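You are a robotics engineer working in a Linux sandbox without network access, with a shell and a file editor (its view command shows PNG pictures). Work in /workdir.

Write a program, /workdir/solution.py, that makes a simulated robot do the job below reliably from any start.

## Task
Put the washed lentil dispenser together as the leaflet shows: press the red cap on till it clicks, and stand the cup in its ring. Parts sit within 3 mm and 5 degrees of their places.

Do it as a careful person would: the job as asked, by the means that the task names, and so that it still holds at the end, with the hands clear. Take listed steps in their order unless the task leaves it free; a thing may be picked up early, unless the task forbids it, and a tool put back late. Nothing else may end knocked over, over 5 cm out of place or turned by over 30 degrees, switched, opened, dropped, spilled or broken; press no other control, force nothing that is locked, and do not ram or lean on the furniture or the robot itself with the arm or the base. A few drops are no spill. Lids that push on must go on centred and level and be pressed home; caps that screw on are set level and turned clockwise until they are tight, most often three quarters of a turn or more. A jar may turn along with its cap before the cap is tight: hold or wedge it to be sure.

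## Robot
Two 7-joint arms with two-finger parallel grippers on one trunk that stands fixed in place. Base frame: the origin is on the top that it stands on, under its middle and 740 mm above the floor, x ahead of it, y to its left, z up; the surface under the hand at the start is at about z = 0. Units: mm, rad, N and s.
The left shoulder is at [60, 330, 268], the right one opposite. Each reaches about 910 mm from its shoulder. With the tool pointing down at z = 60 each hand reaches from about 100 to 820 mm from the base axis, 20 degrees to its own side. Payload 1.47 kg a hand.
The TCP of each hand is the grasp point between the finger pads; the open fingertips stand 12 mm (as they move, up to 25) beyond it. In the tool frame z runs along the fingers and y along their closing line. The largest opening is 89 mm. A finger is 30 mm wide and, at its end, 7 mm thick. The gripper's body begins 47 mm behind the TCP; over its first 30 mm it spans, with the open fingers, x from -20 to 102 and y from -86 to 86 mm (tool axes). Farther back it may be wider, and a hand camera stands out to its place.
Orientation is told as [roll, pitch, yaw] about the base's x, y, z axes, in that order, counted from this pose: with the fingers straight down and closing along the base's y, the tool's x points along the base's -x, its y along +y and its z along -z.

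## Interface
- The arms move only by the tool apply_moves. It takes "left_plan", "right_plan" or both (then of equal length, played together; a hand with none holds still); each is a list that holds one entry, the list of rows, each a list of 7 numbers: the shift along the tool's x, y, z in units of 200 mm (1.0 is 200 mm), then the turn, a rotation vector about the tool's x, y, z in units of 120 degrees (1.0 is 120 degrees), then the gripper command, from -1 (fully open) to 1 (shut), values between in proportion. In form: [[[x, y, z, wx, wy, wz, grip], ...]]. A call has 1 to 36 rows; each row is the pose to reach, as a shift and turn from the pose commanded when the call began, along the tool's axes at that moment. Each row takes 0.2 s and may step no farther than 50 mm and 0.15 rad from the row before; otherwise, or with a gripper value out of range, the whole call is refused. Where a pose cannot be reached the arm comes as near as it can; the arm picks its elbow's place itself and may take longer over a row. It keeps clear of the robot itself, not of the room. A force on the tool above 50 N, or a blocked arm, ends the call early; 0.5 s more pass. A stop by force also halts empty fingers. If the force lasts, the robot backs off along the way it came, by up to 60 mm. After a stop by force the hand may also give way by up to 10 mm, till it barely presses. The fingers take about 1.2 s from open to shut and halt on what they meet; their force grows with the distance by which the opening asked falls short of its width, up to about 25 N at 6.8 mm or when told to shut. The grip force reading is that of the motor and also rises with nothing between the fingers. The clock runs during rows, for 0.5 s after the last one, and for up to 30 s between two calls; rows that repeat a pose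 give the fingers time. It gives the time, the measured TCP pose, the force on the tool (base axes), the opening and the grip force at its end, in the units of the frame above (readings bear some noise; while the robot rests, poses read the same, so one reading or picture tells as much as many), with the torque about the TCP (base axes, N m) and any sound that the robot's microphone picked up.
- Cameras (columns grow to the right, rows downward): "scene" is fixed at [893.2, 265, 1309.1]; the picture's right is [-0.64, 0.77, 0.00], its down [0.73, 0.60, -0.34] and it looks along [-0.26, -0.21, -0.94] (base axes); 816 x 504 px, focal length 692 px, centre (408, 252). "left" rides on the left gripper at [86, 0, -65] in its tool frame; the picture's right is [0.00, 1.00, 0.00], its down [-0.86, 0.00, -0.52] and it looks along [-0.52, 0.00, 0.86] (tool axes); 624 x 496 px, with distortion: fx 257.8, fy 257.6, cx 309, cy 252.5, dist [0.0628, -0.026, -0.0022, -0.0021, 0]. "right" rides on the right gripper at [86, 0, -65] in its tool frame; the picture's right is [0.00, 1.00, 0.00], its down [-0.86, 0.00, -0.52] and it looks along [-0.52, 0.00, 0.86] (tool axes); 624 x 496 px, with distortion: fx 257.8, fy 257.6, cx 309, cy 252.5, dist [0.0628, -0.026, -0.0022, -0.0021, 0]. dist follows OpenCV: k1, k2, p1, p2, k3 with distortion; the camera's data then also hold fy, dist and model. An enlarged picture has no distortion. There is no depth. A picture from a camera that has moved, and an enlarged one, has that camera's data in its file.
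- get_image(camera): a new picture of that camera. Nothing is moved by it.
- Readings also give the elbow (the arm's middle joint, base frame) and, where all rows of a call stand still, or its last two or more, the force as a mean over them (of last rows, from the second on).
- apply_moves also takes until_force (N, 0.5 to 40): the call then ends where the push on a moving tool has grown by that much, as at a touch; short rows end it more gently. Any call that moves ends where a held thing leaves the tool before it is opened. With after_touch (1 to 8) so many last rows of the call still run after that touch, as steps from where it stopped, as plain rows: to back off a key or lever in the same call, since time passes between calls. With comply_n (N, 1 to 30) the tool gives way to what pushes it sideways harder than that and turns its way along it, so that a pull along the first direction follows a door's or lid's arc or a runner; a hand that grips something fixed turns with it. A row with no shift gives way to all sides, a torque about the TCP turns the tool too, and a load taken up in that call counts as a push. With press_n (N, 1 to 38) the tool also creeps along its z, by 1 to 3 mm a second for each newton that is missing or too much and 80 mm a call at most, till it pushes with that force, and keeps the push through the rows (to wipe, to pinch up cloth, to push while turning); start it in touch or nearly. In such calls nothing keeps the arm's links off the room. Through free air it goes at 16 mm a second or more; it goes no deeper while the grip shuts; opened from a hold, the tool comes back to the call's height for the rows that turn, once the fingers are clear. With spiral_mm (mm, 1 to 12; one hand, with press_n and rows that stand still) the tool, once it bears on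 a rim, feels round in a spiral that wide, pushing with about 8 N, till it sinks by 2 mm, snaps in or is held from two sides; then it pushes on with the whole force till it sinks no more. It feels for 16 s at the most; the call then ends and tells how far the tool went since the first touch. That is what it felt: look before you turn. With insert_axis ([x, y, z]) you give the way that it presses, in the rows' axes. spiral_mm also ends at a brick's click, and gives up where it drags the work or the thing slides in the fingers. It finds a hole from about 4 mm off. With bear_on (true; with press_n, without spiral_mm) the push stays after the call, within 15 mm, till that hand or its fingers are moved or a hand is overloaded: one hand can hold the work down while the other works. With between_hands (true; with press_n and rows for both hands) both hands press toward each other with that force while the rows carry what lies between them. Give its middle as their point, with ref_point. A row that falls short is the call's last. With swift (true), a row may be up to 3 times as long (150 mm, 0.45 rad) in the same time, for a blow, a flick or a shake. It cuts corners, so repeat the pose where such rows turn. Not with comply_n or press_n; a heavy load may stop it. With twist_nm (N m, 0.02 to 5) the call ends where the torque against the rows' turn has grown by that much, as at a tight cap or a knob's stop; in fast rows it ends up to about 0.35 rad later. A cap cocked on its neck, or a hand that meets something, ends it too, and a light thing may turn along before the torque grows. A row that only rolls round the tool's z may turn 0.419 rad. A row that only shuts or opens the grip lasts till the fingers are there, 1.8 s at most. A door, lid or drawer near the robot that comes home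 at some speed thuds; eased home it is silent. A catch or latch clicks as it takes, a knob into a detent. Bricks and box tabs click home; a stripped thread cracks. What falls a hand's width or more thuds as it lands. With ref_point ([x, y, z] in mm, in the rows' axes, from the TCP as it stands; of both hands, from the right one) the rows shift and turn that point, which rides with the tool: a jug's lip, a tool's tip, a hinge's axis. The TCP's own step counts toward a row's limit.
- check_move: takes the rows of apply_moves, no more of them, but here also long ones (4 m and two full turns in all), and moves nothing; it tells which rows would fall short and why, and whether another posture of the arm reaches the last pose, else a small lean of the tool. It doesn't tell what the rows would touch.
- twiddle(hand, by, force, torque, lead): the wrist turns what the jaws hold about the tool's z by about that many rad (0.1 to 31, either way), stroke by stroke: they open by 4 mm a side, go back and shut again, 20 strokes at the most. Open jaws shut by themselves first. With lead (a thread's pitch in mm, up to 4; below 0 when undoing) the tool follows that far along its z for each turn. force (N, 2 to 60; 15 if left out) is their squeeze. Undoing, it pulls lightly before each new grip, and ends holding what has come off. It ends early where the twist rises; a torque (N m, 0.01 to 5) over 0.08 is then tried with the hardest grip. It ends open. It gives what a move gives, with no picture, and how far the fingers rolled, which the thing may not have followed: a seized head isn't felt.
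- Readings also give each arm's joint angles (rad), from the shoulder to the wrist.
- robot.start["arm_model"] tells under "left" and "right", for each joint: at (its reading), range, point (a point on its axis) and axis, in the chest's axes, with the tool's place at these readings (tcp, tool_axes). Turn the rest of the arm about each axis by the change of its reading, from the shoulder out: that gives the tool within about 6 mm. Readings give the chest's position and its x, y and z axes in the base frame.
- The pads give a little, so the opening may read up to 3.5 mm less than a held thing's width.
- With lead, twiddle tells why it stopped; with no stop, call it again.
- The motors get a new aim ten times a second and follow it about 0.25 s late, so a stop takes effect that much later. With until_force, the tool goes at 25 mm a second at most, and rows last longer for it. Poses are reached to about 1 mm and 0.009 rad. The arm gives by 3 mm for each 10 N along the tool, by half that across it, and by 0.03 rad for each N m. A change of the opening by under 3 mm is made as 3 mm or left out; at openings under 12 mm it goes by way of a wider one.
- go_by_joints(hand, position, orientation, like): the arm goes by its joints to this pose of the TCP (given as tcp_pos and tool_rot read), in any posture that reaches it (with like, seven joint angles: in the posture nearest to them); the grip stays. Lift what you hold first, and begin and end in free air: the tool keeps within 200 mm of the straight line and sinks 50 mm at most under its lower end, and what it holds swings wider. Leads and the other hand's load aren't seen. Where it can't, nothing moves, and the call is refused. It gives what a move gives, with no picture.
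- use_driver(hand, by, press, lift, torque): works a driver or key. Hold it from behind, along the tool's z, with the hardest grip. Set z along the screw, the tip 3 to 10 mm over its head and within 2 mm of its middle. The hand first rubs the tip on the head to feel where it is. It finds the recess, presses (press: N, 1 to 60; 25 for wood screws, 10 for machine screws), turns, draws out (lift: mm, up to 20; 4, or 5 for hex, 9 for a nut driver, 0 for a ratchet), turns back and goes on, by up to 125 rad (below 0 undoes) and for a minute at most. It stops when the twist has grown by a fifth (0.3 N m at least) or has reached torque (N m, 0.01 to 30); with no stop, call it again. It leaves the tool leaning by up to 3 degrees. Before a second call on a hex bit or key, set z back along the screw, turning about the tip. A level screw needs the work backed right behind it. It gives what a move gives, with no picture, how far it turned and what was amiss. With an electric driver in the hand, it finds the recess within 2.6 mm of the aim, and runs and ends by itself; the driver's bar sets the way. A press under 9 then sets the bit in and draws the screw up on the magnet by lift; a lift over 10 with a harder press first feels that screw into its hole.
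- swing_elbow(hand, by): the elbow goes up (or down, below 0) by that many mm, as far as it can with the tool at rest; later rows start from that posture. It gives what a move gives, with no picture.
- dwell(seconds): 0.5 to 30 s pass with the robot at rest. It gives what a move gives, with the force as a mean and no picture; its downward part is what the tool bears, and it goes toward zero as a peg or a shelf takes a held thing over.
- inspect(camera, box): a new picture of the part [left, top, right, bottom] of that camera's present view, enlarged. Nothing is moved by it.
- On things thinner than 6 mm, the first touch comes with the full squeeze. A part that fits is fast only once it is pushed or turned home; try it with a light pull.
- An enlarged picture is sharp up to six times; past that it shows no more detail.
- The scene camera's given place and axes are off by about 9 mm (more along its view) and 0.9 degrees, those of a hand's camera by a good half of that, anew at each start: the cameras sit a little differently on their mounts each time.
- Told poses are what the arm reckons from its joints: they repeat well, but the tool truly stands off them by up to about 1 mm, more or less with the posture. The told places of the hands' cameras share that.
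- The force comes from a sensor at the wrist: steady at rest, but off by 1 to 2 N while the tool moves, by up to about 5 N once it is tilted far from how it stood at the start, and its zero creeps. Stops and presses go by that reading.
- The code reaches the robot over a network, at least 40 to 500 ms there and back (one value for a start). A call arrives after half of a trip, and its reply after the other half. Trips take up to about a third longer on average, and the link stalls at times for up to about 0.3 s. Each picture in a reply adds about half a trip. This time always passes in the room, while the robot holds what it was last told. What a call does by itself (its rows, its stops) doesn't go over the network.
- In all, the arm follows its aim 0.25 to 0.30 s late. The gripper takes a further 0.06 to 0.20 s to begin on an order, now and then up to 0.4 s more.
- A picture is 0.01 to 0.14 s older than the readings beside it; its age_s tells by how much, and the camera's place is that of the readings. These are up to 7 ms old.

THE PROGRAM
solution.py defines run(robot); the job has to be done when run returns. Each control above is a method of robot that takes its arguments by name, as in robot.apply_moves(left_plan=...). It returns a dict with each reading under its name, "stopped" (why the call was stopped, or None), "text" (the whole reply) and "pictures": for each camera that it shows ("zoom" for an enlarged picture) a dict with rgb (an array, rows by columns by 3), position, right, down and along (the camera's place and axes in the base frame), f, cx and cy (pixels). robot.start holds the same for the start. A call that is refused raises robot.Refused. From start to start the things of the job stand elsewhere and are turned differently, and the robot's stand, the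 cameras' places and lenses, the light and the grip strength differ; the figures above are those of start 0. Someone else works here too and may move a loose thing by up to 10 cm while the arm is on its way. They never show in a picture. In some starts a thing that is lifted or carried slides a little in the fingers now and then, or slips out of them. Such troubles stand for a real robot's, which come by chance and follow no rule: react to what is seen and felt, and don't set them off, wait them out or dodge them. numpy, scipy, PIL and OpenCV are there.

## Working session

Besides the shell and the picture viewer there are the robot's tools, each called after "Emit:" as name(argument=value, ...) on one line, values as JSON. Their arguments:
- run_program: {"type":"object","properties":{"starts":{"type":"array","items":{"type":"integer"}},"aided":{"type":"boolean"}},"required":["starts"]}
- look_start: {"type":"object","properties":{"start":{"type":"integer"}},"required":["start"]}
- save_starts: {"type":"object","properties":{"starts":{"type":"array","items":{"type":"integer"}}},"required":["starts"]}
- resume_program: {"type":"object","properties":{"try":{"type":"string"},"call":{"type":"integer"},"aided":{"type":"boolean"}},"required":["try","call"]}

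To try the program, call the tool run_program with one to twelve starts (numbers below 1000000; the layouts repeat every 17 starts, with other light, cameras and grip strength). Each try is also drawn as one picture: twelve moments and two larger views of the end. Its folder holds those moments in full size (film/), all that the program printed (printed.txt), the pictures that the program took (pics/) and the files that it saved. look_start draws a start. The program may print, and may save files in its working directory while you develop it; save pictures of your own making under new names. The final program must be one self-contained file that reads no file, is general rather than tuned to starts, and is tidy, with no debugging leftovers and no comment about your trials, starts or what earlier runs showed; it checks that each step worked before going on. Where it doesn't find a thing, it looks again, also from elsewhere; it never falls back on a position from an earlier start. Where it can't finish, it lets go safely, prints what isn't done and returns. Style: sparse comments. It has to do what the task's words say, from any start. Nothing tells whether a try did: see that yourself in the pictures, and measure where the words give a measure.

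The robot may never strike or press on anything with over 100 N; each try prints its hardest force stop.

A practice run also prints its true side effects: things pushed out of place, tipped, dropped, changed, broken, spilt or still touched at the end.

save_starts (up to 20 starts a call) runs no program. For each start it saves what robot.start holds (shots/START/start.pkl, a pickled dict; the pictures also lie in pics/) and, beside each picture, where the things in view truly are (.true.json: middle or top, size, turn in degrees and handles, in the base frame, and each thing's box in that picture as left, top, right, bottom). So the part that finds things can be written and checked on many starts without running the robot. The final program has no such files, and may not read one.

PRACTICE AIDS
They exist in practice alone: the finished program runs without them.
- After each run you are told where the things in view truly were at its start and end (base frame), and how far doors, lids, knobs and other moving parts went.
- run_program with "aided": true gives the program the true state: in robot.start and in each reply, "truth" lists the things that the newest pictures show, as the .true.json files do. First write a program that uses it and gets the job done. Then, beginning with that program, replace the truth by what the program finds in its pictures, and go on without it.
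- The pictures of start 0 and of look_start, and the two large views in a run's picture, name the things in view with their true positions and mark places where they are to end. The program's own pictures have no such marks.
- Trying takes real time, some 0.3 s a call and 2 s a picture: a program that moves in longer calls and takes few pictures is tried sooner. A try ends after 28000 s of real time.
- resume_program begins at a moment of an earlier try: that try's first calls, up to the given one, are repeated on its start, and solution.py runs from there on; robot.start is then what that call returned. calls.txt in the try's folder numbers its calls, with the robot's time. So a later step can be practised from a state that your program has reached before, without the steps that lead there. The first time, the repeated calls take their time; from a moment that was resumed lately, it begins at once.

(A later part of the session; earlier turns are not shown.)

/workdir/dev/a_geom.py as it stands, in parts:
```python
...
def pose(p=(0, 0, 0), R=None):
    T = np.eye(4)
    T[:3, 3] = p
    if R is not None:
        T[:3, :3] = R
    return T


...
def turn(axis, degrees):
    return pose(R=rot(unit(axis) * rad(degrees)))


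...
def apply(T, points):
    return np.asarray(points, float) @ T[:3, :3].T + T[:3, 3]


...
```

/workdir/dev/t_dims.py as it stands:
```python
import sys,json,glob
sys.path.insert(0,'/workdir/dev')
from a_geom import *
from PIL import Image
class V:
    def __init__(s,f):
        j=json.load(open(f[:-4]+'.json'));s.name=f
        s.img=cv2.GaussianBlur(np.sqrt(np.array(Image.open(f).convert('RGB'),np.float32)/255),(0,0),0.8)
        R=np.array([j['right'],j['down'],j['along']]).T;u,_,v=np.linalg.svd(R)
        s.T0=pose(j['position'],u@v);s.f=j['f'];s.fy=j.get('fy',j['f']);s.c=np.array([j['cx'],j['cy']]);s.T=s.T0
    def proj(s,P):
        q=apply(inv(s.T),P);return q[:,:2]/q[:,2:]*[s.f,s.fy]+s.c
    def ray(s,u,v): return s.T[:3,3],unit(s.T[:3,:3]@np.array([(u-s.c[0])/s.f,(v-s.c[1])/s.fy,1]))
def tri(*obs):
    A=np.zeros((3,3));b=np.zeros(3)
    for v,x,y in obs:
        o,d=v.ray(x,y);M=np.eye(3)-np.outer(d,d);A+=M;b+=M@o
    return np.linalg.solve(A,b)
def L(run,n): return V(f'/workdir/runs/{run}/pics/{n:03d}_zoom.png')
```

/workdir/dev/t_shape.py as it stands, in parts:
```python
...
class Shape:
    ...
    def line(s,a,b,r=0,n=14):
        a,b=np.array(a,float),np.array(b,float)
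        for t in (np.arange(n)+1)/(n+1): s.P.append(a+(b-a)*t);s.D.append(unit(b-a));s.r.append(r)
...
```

View /workdir/start0/pics/000_scene.png

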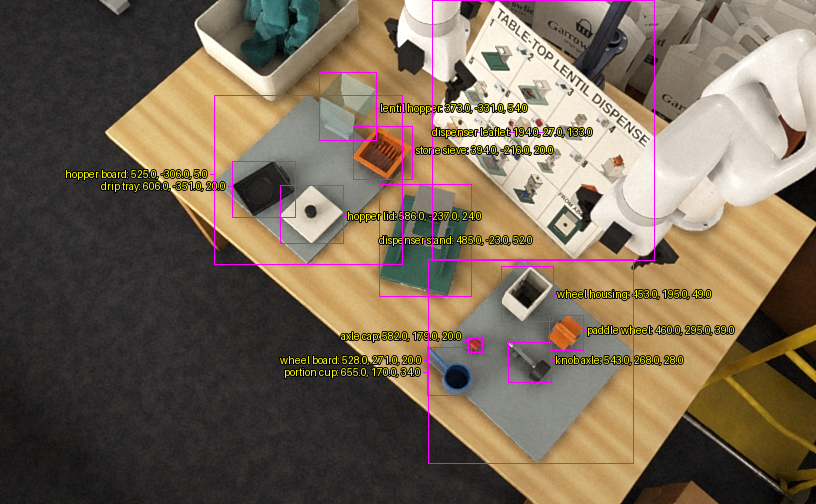

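```bash
cd /workdir; cat dev/mont.py; ls runs/006_start7 runs/006_start7/film runs/004_start0/pics runs/002_start1/pics runs/005_start0/pics; cat runs/006_start7/calls.txt; cat runs/006_start7/solution.py; rm -f view/m.png; python dev/mont.py view/m.png 3 0.9 runs/004_start0/pics/028_zoom.png runs/004_start0/pics/030_zoom.png runs/004_start0/pics/032_zoom.png runs/004_start0/pics/013_zoom.png runs/004_start0/pics/016_zoom.png runs/004_start0/pics/018_zoom.png
```

```text
import sys
from PIL import Image, ImageDraw
def mont(files,out,cols=2,scale=1.0):
    ims=[Image.open(f).convert('RGB') for f in files]
    w=int(max(i.width for i in ims)*scale);h=int(max(i.height for i in ims)*scale)
    rows=(len(ims)+cols-1)//cols
    M=Image.new('RGB',(w*cols,h*rows))
    for k,i in enumerate(ims):
        i=i.resize((int(i.width*scale),int(i.height*scale)),Image.LANCZOS)
        ImageDraw.Draw(i).text((3,3),files[k][-40:],fill=(255,255,0))
        M.paste(i,((k%cols)*w,(k//cols)*h))
    M.save(out)
if __name__=='__main__':
    mont(sys.argv[4:],sys.argv[1],int(sys.argv[2]),float(sys.argv[3]))
runs/002_start1/pics:
000_left.json
000_left.png
000_right.json
000_right.png
000_scene.json
000_scene.png
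001_zoom.json
001_zoom.png
002_zoom.json
002_zoom.png
003_zoom.json
003_zoom.png
004_zoom.json
004_zoom.png
005_zoom.json
005_zoom.png
006_zoom.json
006_zoom.png
007_zoom.json
007_zoom.png
008_zoom.json
008_zoom.png
009_zoom.json
009_zoom.png
010_zoom.json
010_zoom.png

runs/004_start0/pics:
000_left.json
000_left.png
000_right.json
000_right.png
000_scene.json
000_scene.png
003_zoom.json
003_zoom.png
006_zoom.json
006_zoom.png
008_zoom.json
008_zoom.png
011_zoom.json
011_zoom.png
013_zoom.json
013_zoom.png
016_zoom.json
016_zoom.png
018_zoom.json
018_zoom.png
021_zoom.json
021_zoom.png
023_zoom.json
023_zoom.png
025_zoom.json
025_zoom.png
028_zoom.json
028_zoom.png
030_zoom.json
030_zoom.png
032_zoom.json
032_zoom.png
035_zoom.json
035_zoom.png
037_zoom.json
037_zoom.png
040_zoom.json
040_zoom.png
042_zoom.json
042_zoom.png
044_zoom.json
044_zoom.png
048_zoom.json
048_zoom.png
050_zoom.json
050_zoom.png
053_zoom.json
053_zoom.png
057_zoom.json
057_zoom.png
058_zoom.json
058_zoom.png
059_zoom.json
059_zoom.png
060_left.json
060_left.png

runs/005_start0/pics:
000_left.json
000_left.png
000_right.json
000_right.png
000_scene.json
000_scene.png
005_zoom.json
005_zoom.png
006_right.json
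006_right.png
010_zoom.json
010_zoom.png
011_right.json
011_right.png
016_zoom.json
016_zoom.png
017_right.json
017_right.png
022_zoom.json
022_zoom.png
023_right.json
023_right.png

runs/006_start7:
calls.txt
film
film.png
pics
printed.txt
solution.py

runs/006_start7/film:
00_0s.png
01_0s.png
02_0s.png
03_0s.png
04_0s.png
05_0s.png
06_4s.png
07_4s.png
08_4s.png
09_4s.png
10_4s.png
11_4s.png
1 4.1 s go_by_joints
import numpy as np, time
from scipy.spatial.transform import Rotation as Rot
R0=np.diag([-1.,1,-1])
def rz(a): return Rot.from_euler('z',a).as_matrix()
def ry(a): return Rot.from_euler('y',a).as_matrix()
def rx(a): return Rot.from_euler('x',a).as_matrix()
D=np.radians
class Arm:
    def __init__(s,robot,name):
        s.r=robot;s.n=name;s.read(robot.start);s.g=1-2*robot.start[name+'_finger_gap']/88.8;s.g=max(-1,s.g)
    def read(s,r):
        s.last=r
        s.p=np.array(r[s.n+'_tcp_pos'],float);s.R=Rot.from_euler('xyz',r[s.n+'_tool_rot']).as_matrix()@R0
    def rows(s,p,R,g,step=40,ang=0.12):
        d=s.R.T@(p-s.p);w=Rot.from_matrix(s.R.T@R).as_rotvec()
        n=int(max(1,np.ceil(np.linalg.norm(d)/step),np.ceil(np.linalg.norm(w)/ang)))
        return [[*(d*k/n/200),*(w*k/n/(2*np.pi/3)),g] for k in range(1,n+1)]
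    def go(s,p,R=None,g=None,step=40,hold=0,**kw):
        R=s.R if R is None else R; s.g=s.g if g is None else g
        p=np.array(p,float)
        while True:
            rows=s.rows(p,R,s.g,step); rows+=[rows[-1]]*hold
            r=getattr(s.r,'apply_moves')(**{s.n+'_plan':[[list(map(float,q)) for q in rows[:36]]]},**kw);s.read(r)
            if len(rows)<=36 or r['stopped']: return r
    def look(s,t,az,el,dist,size=None,name=None):
        # camera looks at t from azimuth az (direction camera->target), el below horizontal
        R=rz(D(az))@ry(D(el-58.9))@R0
        al=R@np.array([-0.517,0,0.856])
        p=np.array(t)-al*dist-R@np.array([86,0,-65.])
        r=s.go(p,R)
        if np.linalg.norm(s.p-p)>3: print('short',s.p,p,r['stopped'])
        if size: return s.zoom(t,size)
    def zoom(s,t,size):
        c=s.p+s.R@np.array([86,0,-65.]);v=s.R.T@(np.array(t)-c)
        x,y,z=v[1],v@np.array([-0.856,0,-0.517]),v@np.array([-0.517,0,0.856])
        u,w=309+257.8*x/z,252.5+257.8*y/z;h=257.8*size/2/z
        return s.r.inspect(camera=s.n,box=[float(q) for q in(u-h*1.258,w-h,u+h*1.258,w+h)])
def run(robot):
    r=robot.go_by_joints(hand='right',position=[600,-350,250],orientation=[0,0,2.6],like=[0,0.3,0,1.5,0,1.2,0.5]);print(r['right_joint angles'],r['clock'])
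```

View /workdir/runs/006_start7/film.png

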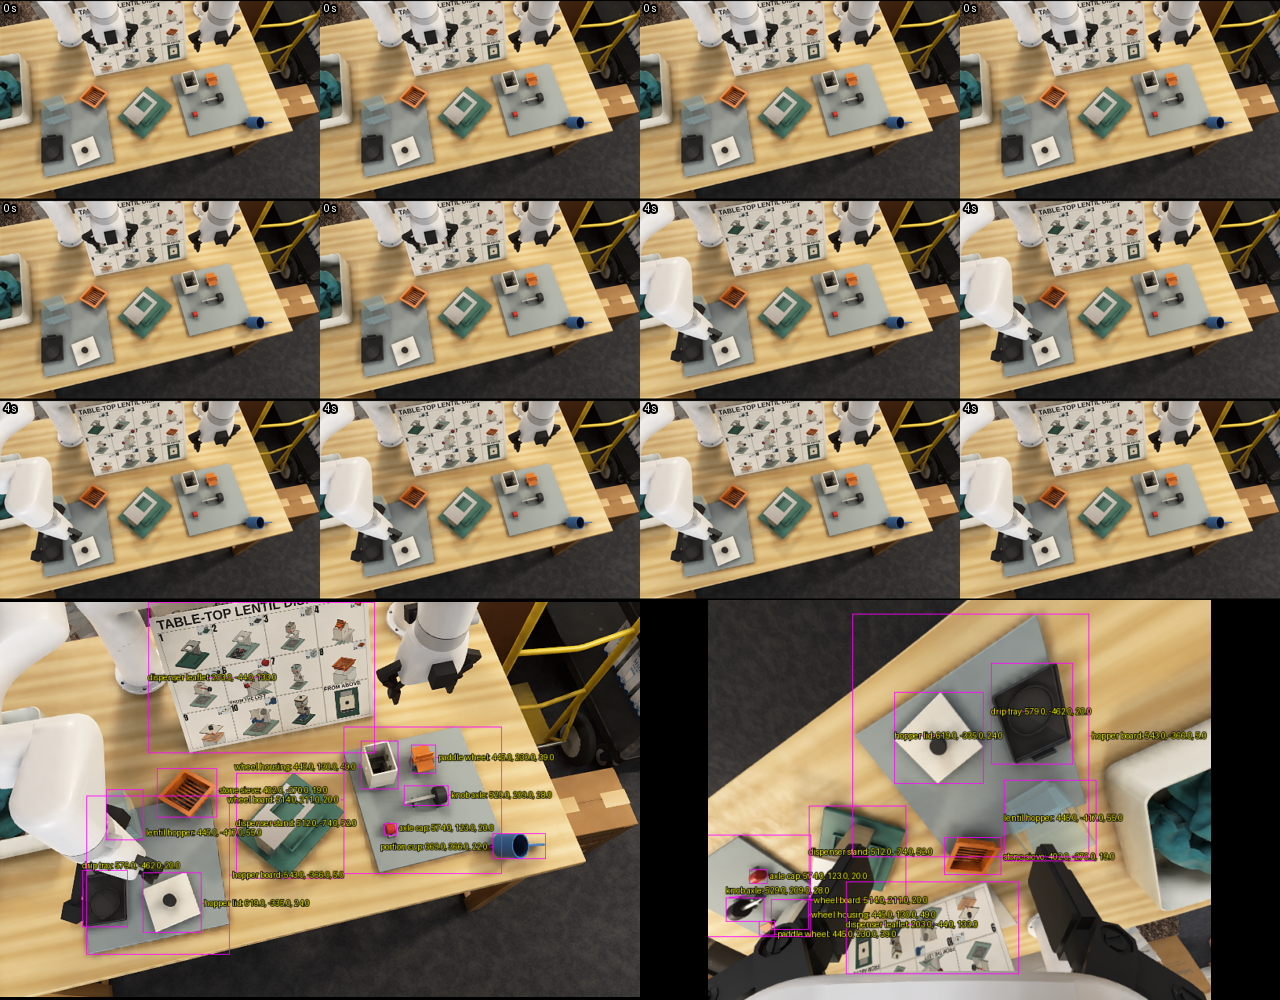

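View /workdir/view/m.png

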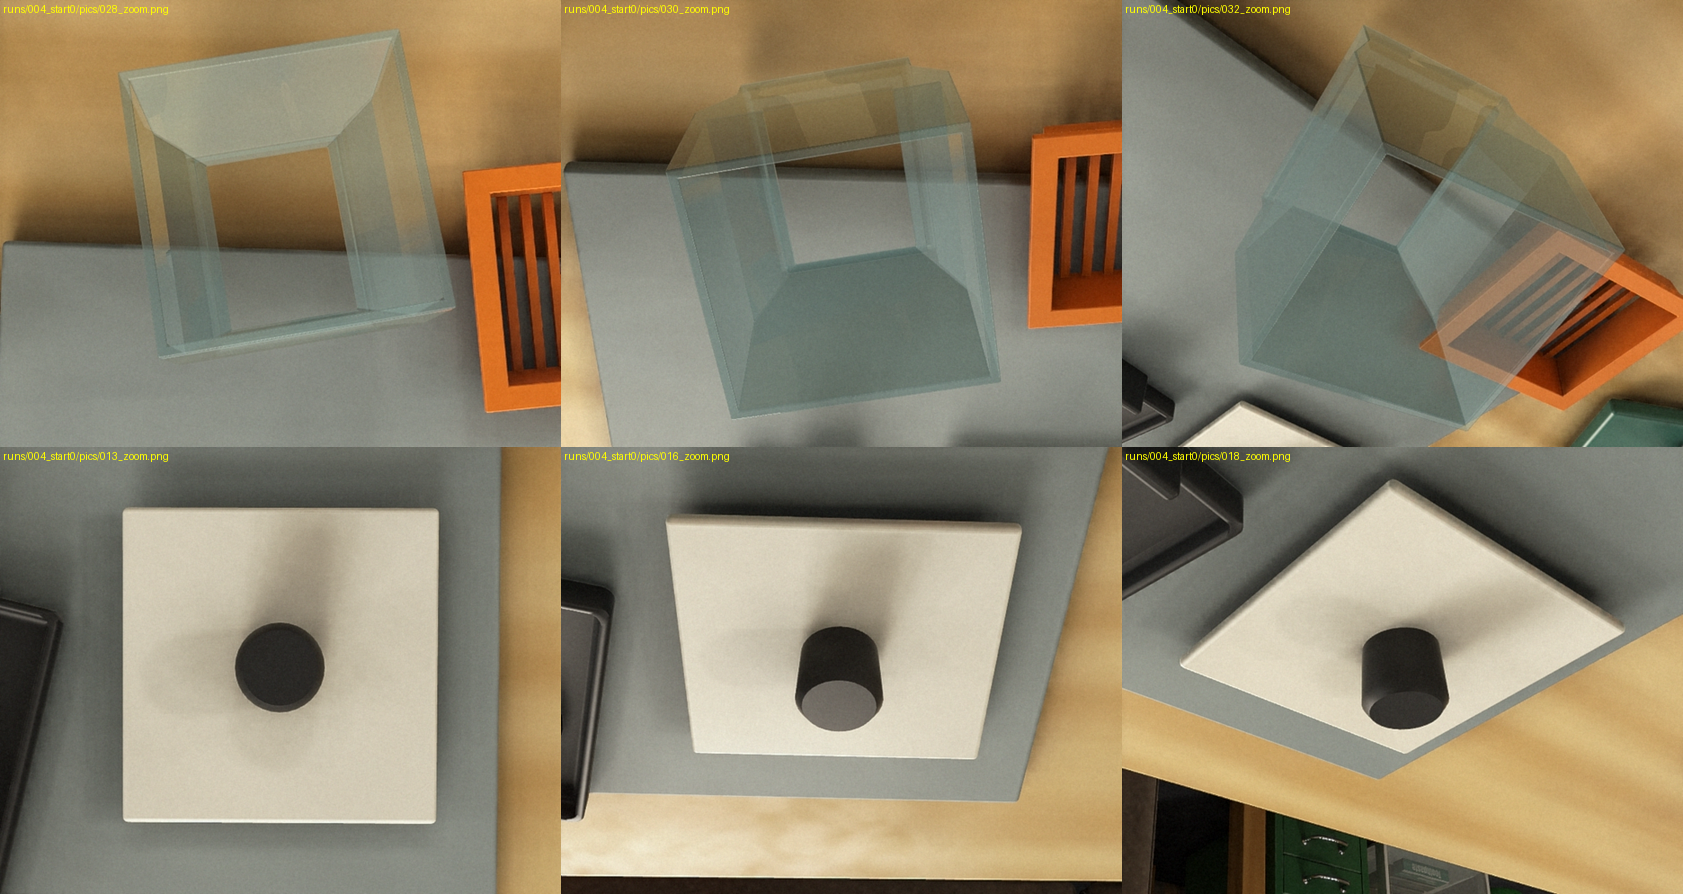

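```bash
cd /workdir; cat dev/t_fit1.py; python - <<'E'
import json
for s in (0,3,7):
    print(json.dumps(json.load(open(f'shots/{s}/pics/000_scene.true.json')))[:2500] if s==0 else '')
E
ls shots/0/pics
```

```text
from t_shape import *
A='003_start0';B='004_start0'
P=lambda bld,T,run,ns,fixed=(),lock=(),**par:dict(build=bld,T=T,views=[L(run,n) for n in ns],par={k:float(v) for k,v in par.items()},fixed=fixed,lock=lock)
right=[P(stand,pose([485.2,-24,0])@turn(Z,114.8),B,(35,37,40),('zs',),bx=69.5,by=92,zb=13,sx=36,s0=-37.5,s1=80.5,zs=103,ts=5,hx=23.7,h0=-22.3,h1=27,cx=19.5,c0=62,c1=80,ri=42,ro=47,r0=-65,r1=43,zr=20,rt=4,rc=14),
P(lid,pose([586,-237.5,9])@turn(Z,89),B,(13,16,18),('a',),lock=(2,),a=44.9,z0=6,z1=10,r=12,h=30,ch=2),
P(sieve,pose([394,-217,9])@turn(Z,-84),B,(21,23,25),('a','h','t'),a=44,t=3,h=21,i=35.2,o=37.5),
P(tray,pose([606.5,-351.5,9])@turn(Z,-104.4),B,(3,6,8,11),('y1',),lock=(2,),a=41,y0=-48,y1=52,h=10,yr=11,ro=32,ri=29.5,zr=7.5,tx=16,t0=-52,t1=-48.5,tz=22,tb=0)]
c=fitall(right,[-0.5,3,-1,.14,-.03,-.63],Ks=(8,6,4,3,3,2,2,2))
hp=[P(hopper,pose([373,-331,54])@turn(Z,-80)@turn(X,11*s)@pose([0,0,-46]),B,(28,30,32),('a','h'),a=42,w=2.5,h=92,z2=40,z1=10,na=26,nb=34,ia=21,ib=29) for s in(1,)]
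fitall(hp,c,Ks=(14,12,10,8,6,4,3,3,2,2),freecam=False)
left=[P(housing,pose([453,195,9])@turn(Z,87),A,(3,6,8,11,13),('a','b','h'),a=27,b=35,w=3,z0=14,h=80,zh=48.5,rh=5.6,sa=22,sb=23,sz=8,sc=4),
P(wheel,pose([460,295,40])@turn(Z,87),A,(16,18,21,23,26),(),R=28,w=18,t=1.5,r=7,l=23,q=4),
P(axle,pose([543.8,289,28])@turn(Z,88),A,(28,30,33,36,38),(),R=19,k1=23,ch=2,cr=5,cl=3,q=3.5,x1=-50,x2=-54.5,pr=2.5,x3=-65),
P(cap,pose([582.3,188,20])@turn(Z,88),A,(41,43,45,48,50),(),R=11,l=18,ch=2,rh=2.8),
P(cup,pose([657.6,195,9])@turn(Z,-6),B,(48,50,53),(),R=25,ri=22,h=50,L=75,t=2.5,z0=28,z1=48)]
from scipy.optimize import least_squares
a=left[0]['views'];pts=apply(left[0]['T'],[(-27,35,80),(27,35,80),(27,-35,80),(-27,-35,80)])
ob=[(0,0,188,69),(0,1,452,85),(0,2,432,426),(0,3,168,410),(1,0,178,223),(1,1,456,236),(1,2,416,474),(1,3,181,465)]
def f(x):
    for v in a: v.T=v.T0@pose(x[:3],rot(rad(x[3:])))
    return np.r_[np.ravel([a[i].proj(pts[k:k+1])[0]-[u,w] for i,k,u,w in ob]),x*[.3,.3,.3,3,3,3]]
c=least_squares(f,np.zeros(6)).x;print(c)
c=fitall(left[:2],c,Ks=(14,12,10,8,6,4,3),free=False)
c=fitall(left[:2],c,Ks=(6,6,6,6,5,4,3,3,2,2))
for p in left[2:]: fitall([p],c,Ks=(25,20,14,12,10,8),freecam=False,free=False);fitall([p],c,Ks=(8,8,8,8,6,4,3,3,2,2),freecam=False)
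c=fitall(left,c,Ks=(3,3,3,2,2))
draw(hp+[dict(left[0],views=left[0]["views"][2:])],"../view/m.png",3,.8)
np.set_printoptions(suppress=True,precision=1)
def loc(p,*o): print(p['build'].__name__,apply(inv(pose(p['T'][:3,3])@turn(Z,87)),tri(*[(p['views'][i],u,v) for i,u,v in o])))
loc(left[3],(0,219,57),(1,218,67),(2,111,163));loc(left[3],(0,400,62),(1,405,74),(2,225,53));loc(left[3],(0,390,424),(2,503,250),(4,494,250))
loc(left[2],(0,188,191),(1,187,195),(2,192,268));loc(left[2],(0,226,283),(2,281,297),(4,270,277));loc(left[2],(1,438,128),(0,434,146),(2,323,58))
loc(left[1],(0,444,173),(1,444,190),(2,368,118));loc(left[1],(0,437,316),(2,453,216),(4,443,227))
loc(left[0],(0,212,185),(2,200,318),(3,372,364));loc(left[0],(0,205,296),(2,281,372),(3,270,377))
{"time_s": 0.0, "things": [{"name": "dispenser stand", "centre": [485.0, -23.0, 52.0], "size": [140.0, 185.0, 103.0], "yaw": 115.0, "tilt": 0, "foot_top_z": [0.0, 103.0], "box": [379, 184, 471, 296]}, {"name": "drip tray", "centre": [606.0, -351.0, 20.0], "size": [82.0, 104.0, 22.0], "yaw": -104.0, "tilt": 0, "foot_top_z": [9.0, 31.0], "box": [232, 161, 295, 217]}, {"name": "wheel housing", "centre": [453.0, 195.0, 49.0], "size": [54.0, 70.0, 80.0], "yaw": 87.0, "tilt": 0, "foot_top_z": [9.0, 89.0], "box": [501, 266, 553, 321]}, {"name": "paddle wheel", "centre": [460.0, 295.0, 39.0], "size": [56.0, 56.0, 46.0], "yaw": -3.0, "tilt": 90, "foot_top_z": [8.0, 71.0], "box": [549, 315, 583, 350]}, {"name": "knob axle", "centre": [543.0, 268.0, 28.0], "size": [38.0, 38.0, 88.0], "yaw": 88.0, "tilt": 90, "foot_top_z": [9.0, 47.0], "box": [508, 342, 551, 382]}, {"name": "lentil hopper", "centre": [373.0, -331.0, 54.0], "size": [84.0, 84.0, 92.0], "yaw": -80.0, "tilt": 11, "foot_top_z": [-1.0, 108.0], "box": [319, 72, 376, 140]}, {"name":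 "stone sieve", "centre": [394.0, -216.0, 20.0], "size": [88.0, 88.0, 21.0], "yaw": -84.0, "tilt": 0, "foot_top_z": [9.0, 30.0], "box": [353, 126, 412, 179]}, {"name": "hopper lid", "centre": [586.0, -237.0, 24.0], "size": [90.0, 90.0, 30.0], "yaw": 89.0, "tilt": 0, "foot_top_z": [9.0, 39.0], "box": [280, 185, 343, 243]}, {"name": "portion cup", "centre": [655.0, 170.0, 34.0], "size": [50.0, 100.0, 50.0], "yaw": -6.0, "tilt": 0, "foot_top_z": [9.0, 59.0], "box": [427, 347, 471, 395]}, {"name": "axle cap", "centre": [582.0, 179.0, 20.0], "size": [22.0, 22.0, 18.0], "yaw": 178.0, "tilt": 90, "foot_top_z": [8.0, 32.0], "box": [468, 338, 482, 352]}, {"name": "wheel board", "centre": [528.0, 271.0, 20.0], "size": [270.0, 280.0, 40.0], "yaw": 87.0, "tilt": 0, "foot_top_z": [0.0, 40.0], "box": [428, 259, 633, 463]}, {"name": "dispenser leaflet", "centre": [194.0, 27.0, 133.0], "size": [420.0, 193.0, 265.0], "yaw": 82.0, "tilt": 0, "foot_top_z": [0.0, 265.0], "box": [432, 0, 654, 260]}, {"name": "hopper board", "centre": [525.0, -306.0, 5.0], "size": [270.0, 280.0, 9.0], "yaw": 89.0, "tilt": 0, "foot_top_z": [0.0, 9.0], "box": [214, 95, 402, 264]}]}


000_left.json
000_left.png
000_left.true.json
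000_right.json
000_right.png
000_right.true.json
000_scene.json
000_scene.png
000_scene.true.json
```

```bash
cd /workdir; rm -f view/m.png; python dev/mont.py view/m.png 4 0.45 runs/002_start1/pics/0{01,02,03,04,05,06,07,08,09,10}_zoom.png
```

```text
(no output)
```

View /workdir/view/m.png

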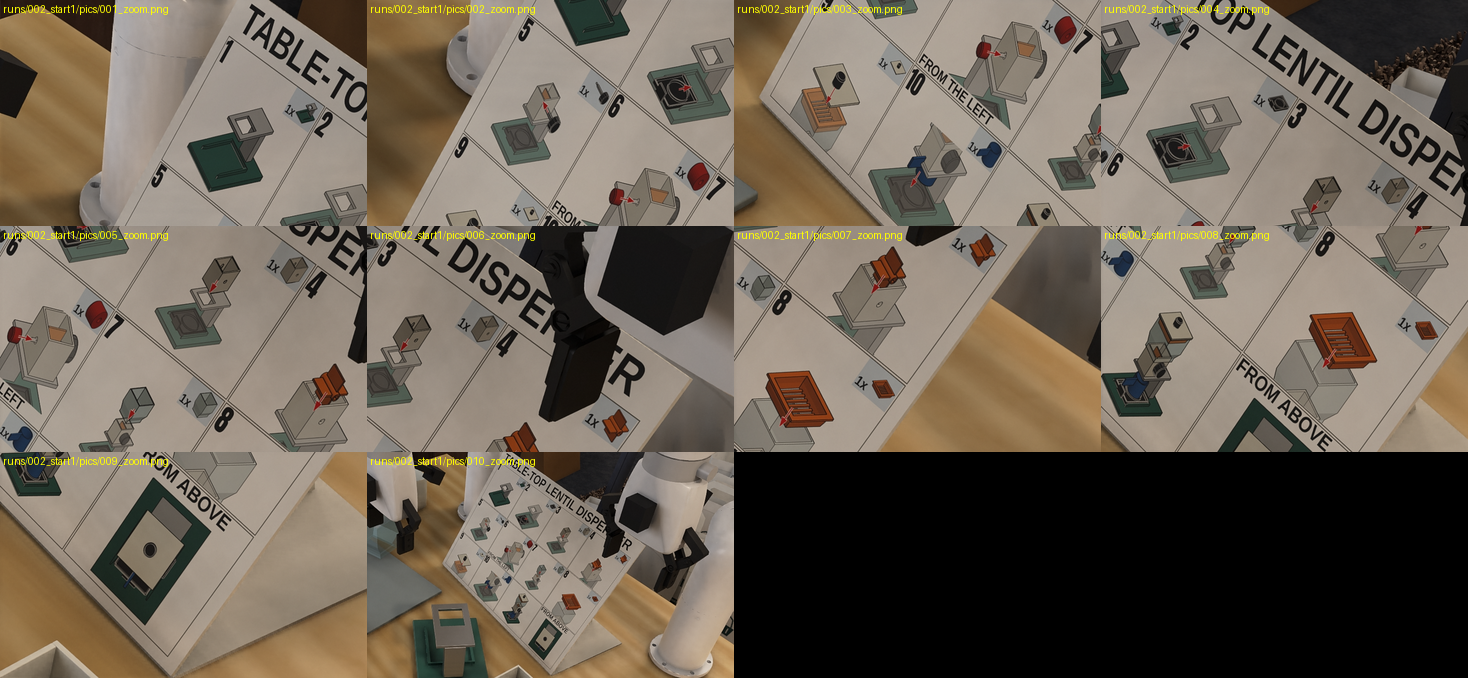

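```bash
cd /workdir; rm -f view/m.png; python - <<'E'
import cv2,numpy as np
ims=[]
for n,box in((28,(110,20,520,420)),(30,(100,40,510,470)),(32,(110,20,570,480))):
    im=cv2.imread(f'runs/004_start0/pics/{n:03d}_zoom.png').astype(np.float32)
    im=cv2.GaussianBlur(im,(0,0),0.9)
    im=np.clip(128+(im-cv2.GaussianBlur(im,(0,0),12))*6,0,255).astype(np.uint8)
    for x in range(0,624,50): cv2.putText(im,str(x),(x,10),0,.35,(0,0,255));cv2.line(im,(x,0),(x,14),(0,0,255))
    for y in range(0,496,50): cv2.putText(im,str(y),(0,y),0,.35,(0,0,255));cv2.line(im,(0,y),(14,y),(0,0,255))
    ims.append(im)
cv2.imwrite('view/m.png',np.hstack(ims))
E
```

```text
(no output)
```

View /workdir/view/m.png

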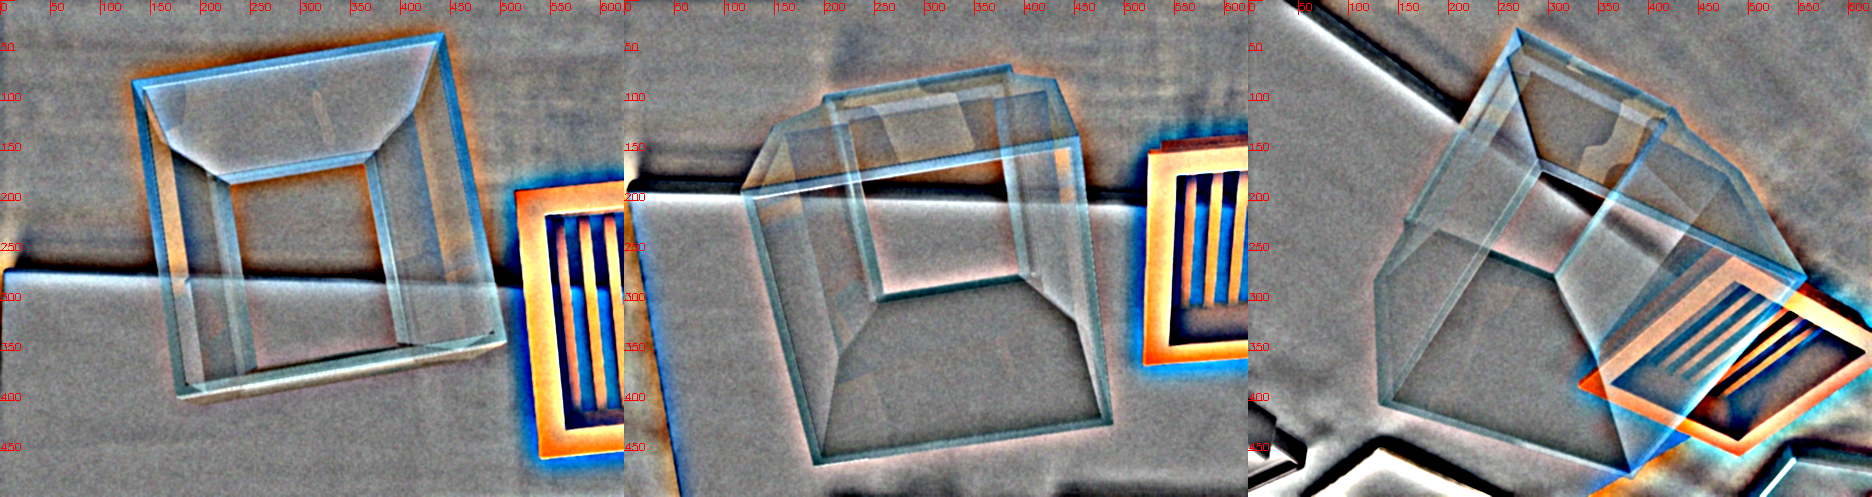

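```bash
cd /workdir/dev; cat > t_hop.py <<'E'
from t_shape import *
from scipy.optimize import least_squares
np.set_printoptions(suppress=True,precision=1)
vs=[L('004_start0',n) for n in(28,30,32)]
c=[-0.4,2.3,-1.5,0.07,0.05,-0.67]
for v in vs: v.T=v.T0@pose(c[:3],rot(rad(c[3:])))
top=[[(0,132,80),(1,117,190),(2,159,218)],[(0,443,33),(1,455,137),(2,558,276)],[(0,506,341),(1,489,423),(2,381,477)],[(0,178,399),(1,192,465),(2,131,402)]]
top[0]=top[0][:2]
P=np.array([tri(*[(vs[i],u,w) for i,u,w in o]) for o in top]);print(P)
T=pose([373,-331,54])@turn(Z,-80)@turn(X,11)@pose([0,0,-46])
print(apply(inv(T),P))
def loc(name,*o): print(name,apply(inv(T),tri(*[(vs[i],u,w) for i,u,w in o])))
def onplane(name,i,u,w,ax,val):
    o,d=vs[i].ray(u,w);o=apply(inv(T),o);d=T[:3,:3].T@d;print(name,o+d*(val-o[ax])/d[ax])
loc('inner bottom far right',(0,364,164),(1,378,150))
for n,i,u,w in(('a',0,230,184),('b',0,364,164),('c',0,256,368),('d',0,399,342),('e',1,255,303),('f',1,397,277),('g',1,200,97),('h',1,386,66),('i',2,270,29),('j',2,425,108),('k',2,307,275),('l',2,293,171)): onplane(n+' z=0',i,u,w,2,0)
for s in(42,-42):
  for n,i,u,w in(('g',1,200,97),('g2',1,197,110),('g3',1,153,127),('h',1,386,66),('h2',1,388,76),('h3',1,432,80),('i',2,270,29),('j',2,425,108),('j2',2,428,118),('j3',2,491,171)): onplane(n+' y=%d'%s,i,u,w,1,s)
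for s in(39.3,-39.3):
  for n,i,u,w in(('e',1,255,303),('e2',1,215,350),('f',1,405,280),('f2',1,453,320),('a',0,230,184),('a1',0,217,175),('a2',0,168,148),('b1',0,378,150),('b2',0,414,110)): onplane(n+' y=%d'%s,i,u,w,1,s)
E
python t_hop.py
```

```text
[[ 331.  -379.3   91.5]
 [ 316.6 -296.8   88.2]
 [ 397.7 -281.7  103.4]
 [ 412.8 -363.9  106.3]]
[[ 40.3 -41.7  92.3]
 [-43.5 -42.2  89. ]
 [-44.2  41.7  88.2]
 [ 39.3  42.8  91. ]]
inner bottom far right [-21.8 -24.1  36.2]
a z=0 [ 25.5 -34.8   0. ]
b z=0 [-22.5 -34.2   0. ]
c z=0 [25.9 30.8  0. ]
d z=0 [-23.8  29.8   0. ]
e z=0 [29.  39.6  0. ]
f z=0 [-23.3  36.4   0. ]
g z=0 [ 33.1 -38.7   0. ]
h z=0 [-29.2 -39.8   0. ]
i z=0 [ 32.1 -38.8   0. ]
j z=0 [-27.6 -39.9   0. ]
k z=0 [-28.2  36.2   0. ]
l z=0 [-0.6  1.   0. ]
g y=42 [  96.8   42.  -322.6]
g2 y=42 [  94.1   42.  -290.4]
g3 y=42 [ 118.3   42.  -265.5]
h y=42 [ -28.1   42.  -331.4]
h2 y=42 [ -28.7   42.  -304.7]
h3 y=42 [ -54.9   42.  -279.5]
i y=42 [ -51.5   42.  -278.8]
j y=42 [-173.5   42.  -286.2]
j2 y=42 [-170.8   42.  -269. ]
j3 y=42 [-209.9   42.  -230.8]
g y=-42 [ 30.5 -42.   13.3]
g2 y=-42 [ 29.2 -42.   28.7]
g3 y=-42 [ 40.8 -42.   40.6]
h y=-42 [-29.2 -42.    9.1]
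h2 y=-42 [-29.5 -42.   21.8]
h3 y=-42 [-42.1 -42.   33.9]
i y=-42 [ 35.4 -42.   10.9]
j y=-42 [-23.9 -42.    7.3]
j2 y=-42 [-22.6 -42.   15.7]
j3 y=-42 [-41.6 -42.   34.3]
e y=39 [28.8 39.3  0.6]
e2 y=39 [39.6 39.3 32.1]
f y=39 [-25.9  39.3  -2.7]
f2 y=39 [-40.1  39.3  31.3]
a y=39 [  6.   39.3 269.3]
a1 y=39 [  6.6  39.3 272.2]
a2 y=39 [  8.8  39.3 280.2]
b1 y=39 [ -5.1  39.3 272. ]
b2 y=39 [ -7.2  39.3 279.9]
e y=-39 [ -0.5 -39.3 159.7]
e2 y=-39 [  4.9 -39.3 175.5]
f y=-39 [-28.1 -39.3 158. ]
f2 y=-39 [-35.2 -39.3 175.1]
a y=-39 [ 26.7 -39.3 -16.3]
a1 y=-39 [ 29.7 -39.3  -1.7]
a2 y=-39 [ 40.6 -39.3  37.8]
b1 y=-39 [-28.5 -39.3  -2.9]
b2 y=-39 [-38.7 -39.3  36.2]
```

```bash
cd /workdir; rm -f view/m.png; P=runs/003_start0/pics; python dev/mont.py view/m.png 4 0.62 $P/0{41,45,48,50,28,33,36,38,16,21,23,26}_zoom.png; cat $P/041_zoom.json; python - <<'E'
import json,numpy as np
for s in range(17):
    th={}
    for c in('scene','left','right'):
        for t in json.load(open(f'shots/{s}/pics/000_{c}.true.json'))['things']: th[t['name']]=t
    b=th['wheel board'];a=np.radians(b['yaw']);R=np.array([[np.cos(a),-np.sin(a)],[np.sin(a),np.cos(a)]])
    print(s,b['centre'],b['yaw'],[(np.round((np.array(th[n]['centre'][:2])-b['centre'][:2])@R).tolist(),th[n]['yaw']-b['yaw']) for n in('axle cap','knob axle','paddle wheel','wheel housing')],th['hopper board']['centre'],th['hopper board']['yaw'])
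E
```

```text
{"position": [572.6, 189.7, 285.5], "right": [0.0262, 0.9994, -0.0217], "down": [0.9987, -0.0253, 0.0443], "along": [0.0437, -0.0229, -0.9988], "f": 2930.7, "cx": 369.8, "cy": 271.5, "age_s": 0.106}0 [528.0, 271.0, 20.0] 87.0 [([-89.0, -59.0], 91.0), ([-2.0, -15.0], 1.0), ([20.0, 69.0], -90.0), ([-80.0, 71.0], 0.0)] [525.0, -306.0, 5.0] 89.0
1 [525.0, 320.0, 20.0] 90.0 [([-89.0, -59.0], -269.0), ([-2.0, -15.0], 3.0), ([20.0, 69.0], -90.0), ([-80.0, 70.0], 0.0)] [504.0, -231.0, 5.0] 97.0
2 [518.0, 221.0, 20.0] 90.0 [([-89.0, -59.0], -269.0), ([-2.0, -15.0], 2.0), ([21.0, 69.0], -90.0), ([-79.0, 70.0], 0.0)] [513.0, -378.0, 5.0] 90.0Traceback (most recent call last):
  File "<stdin>", line 7, in <module>
KeyError: 'hopper board'
```

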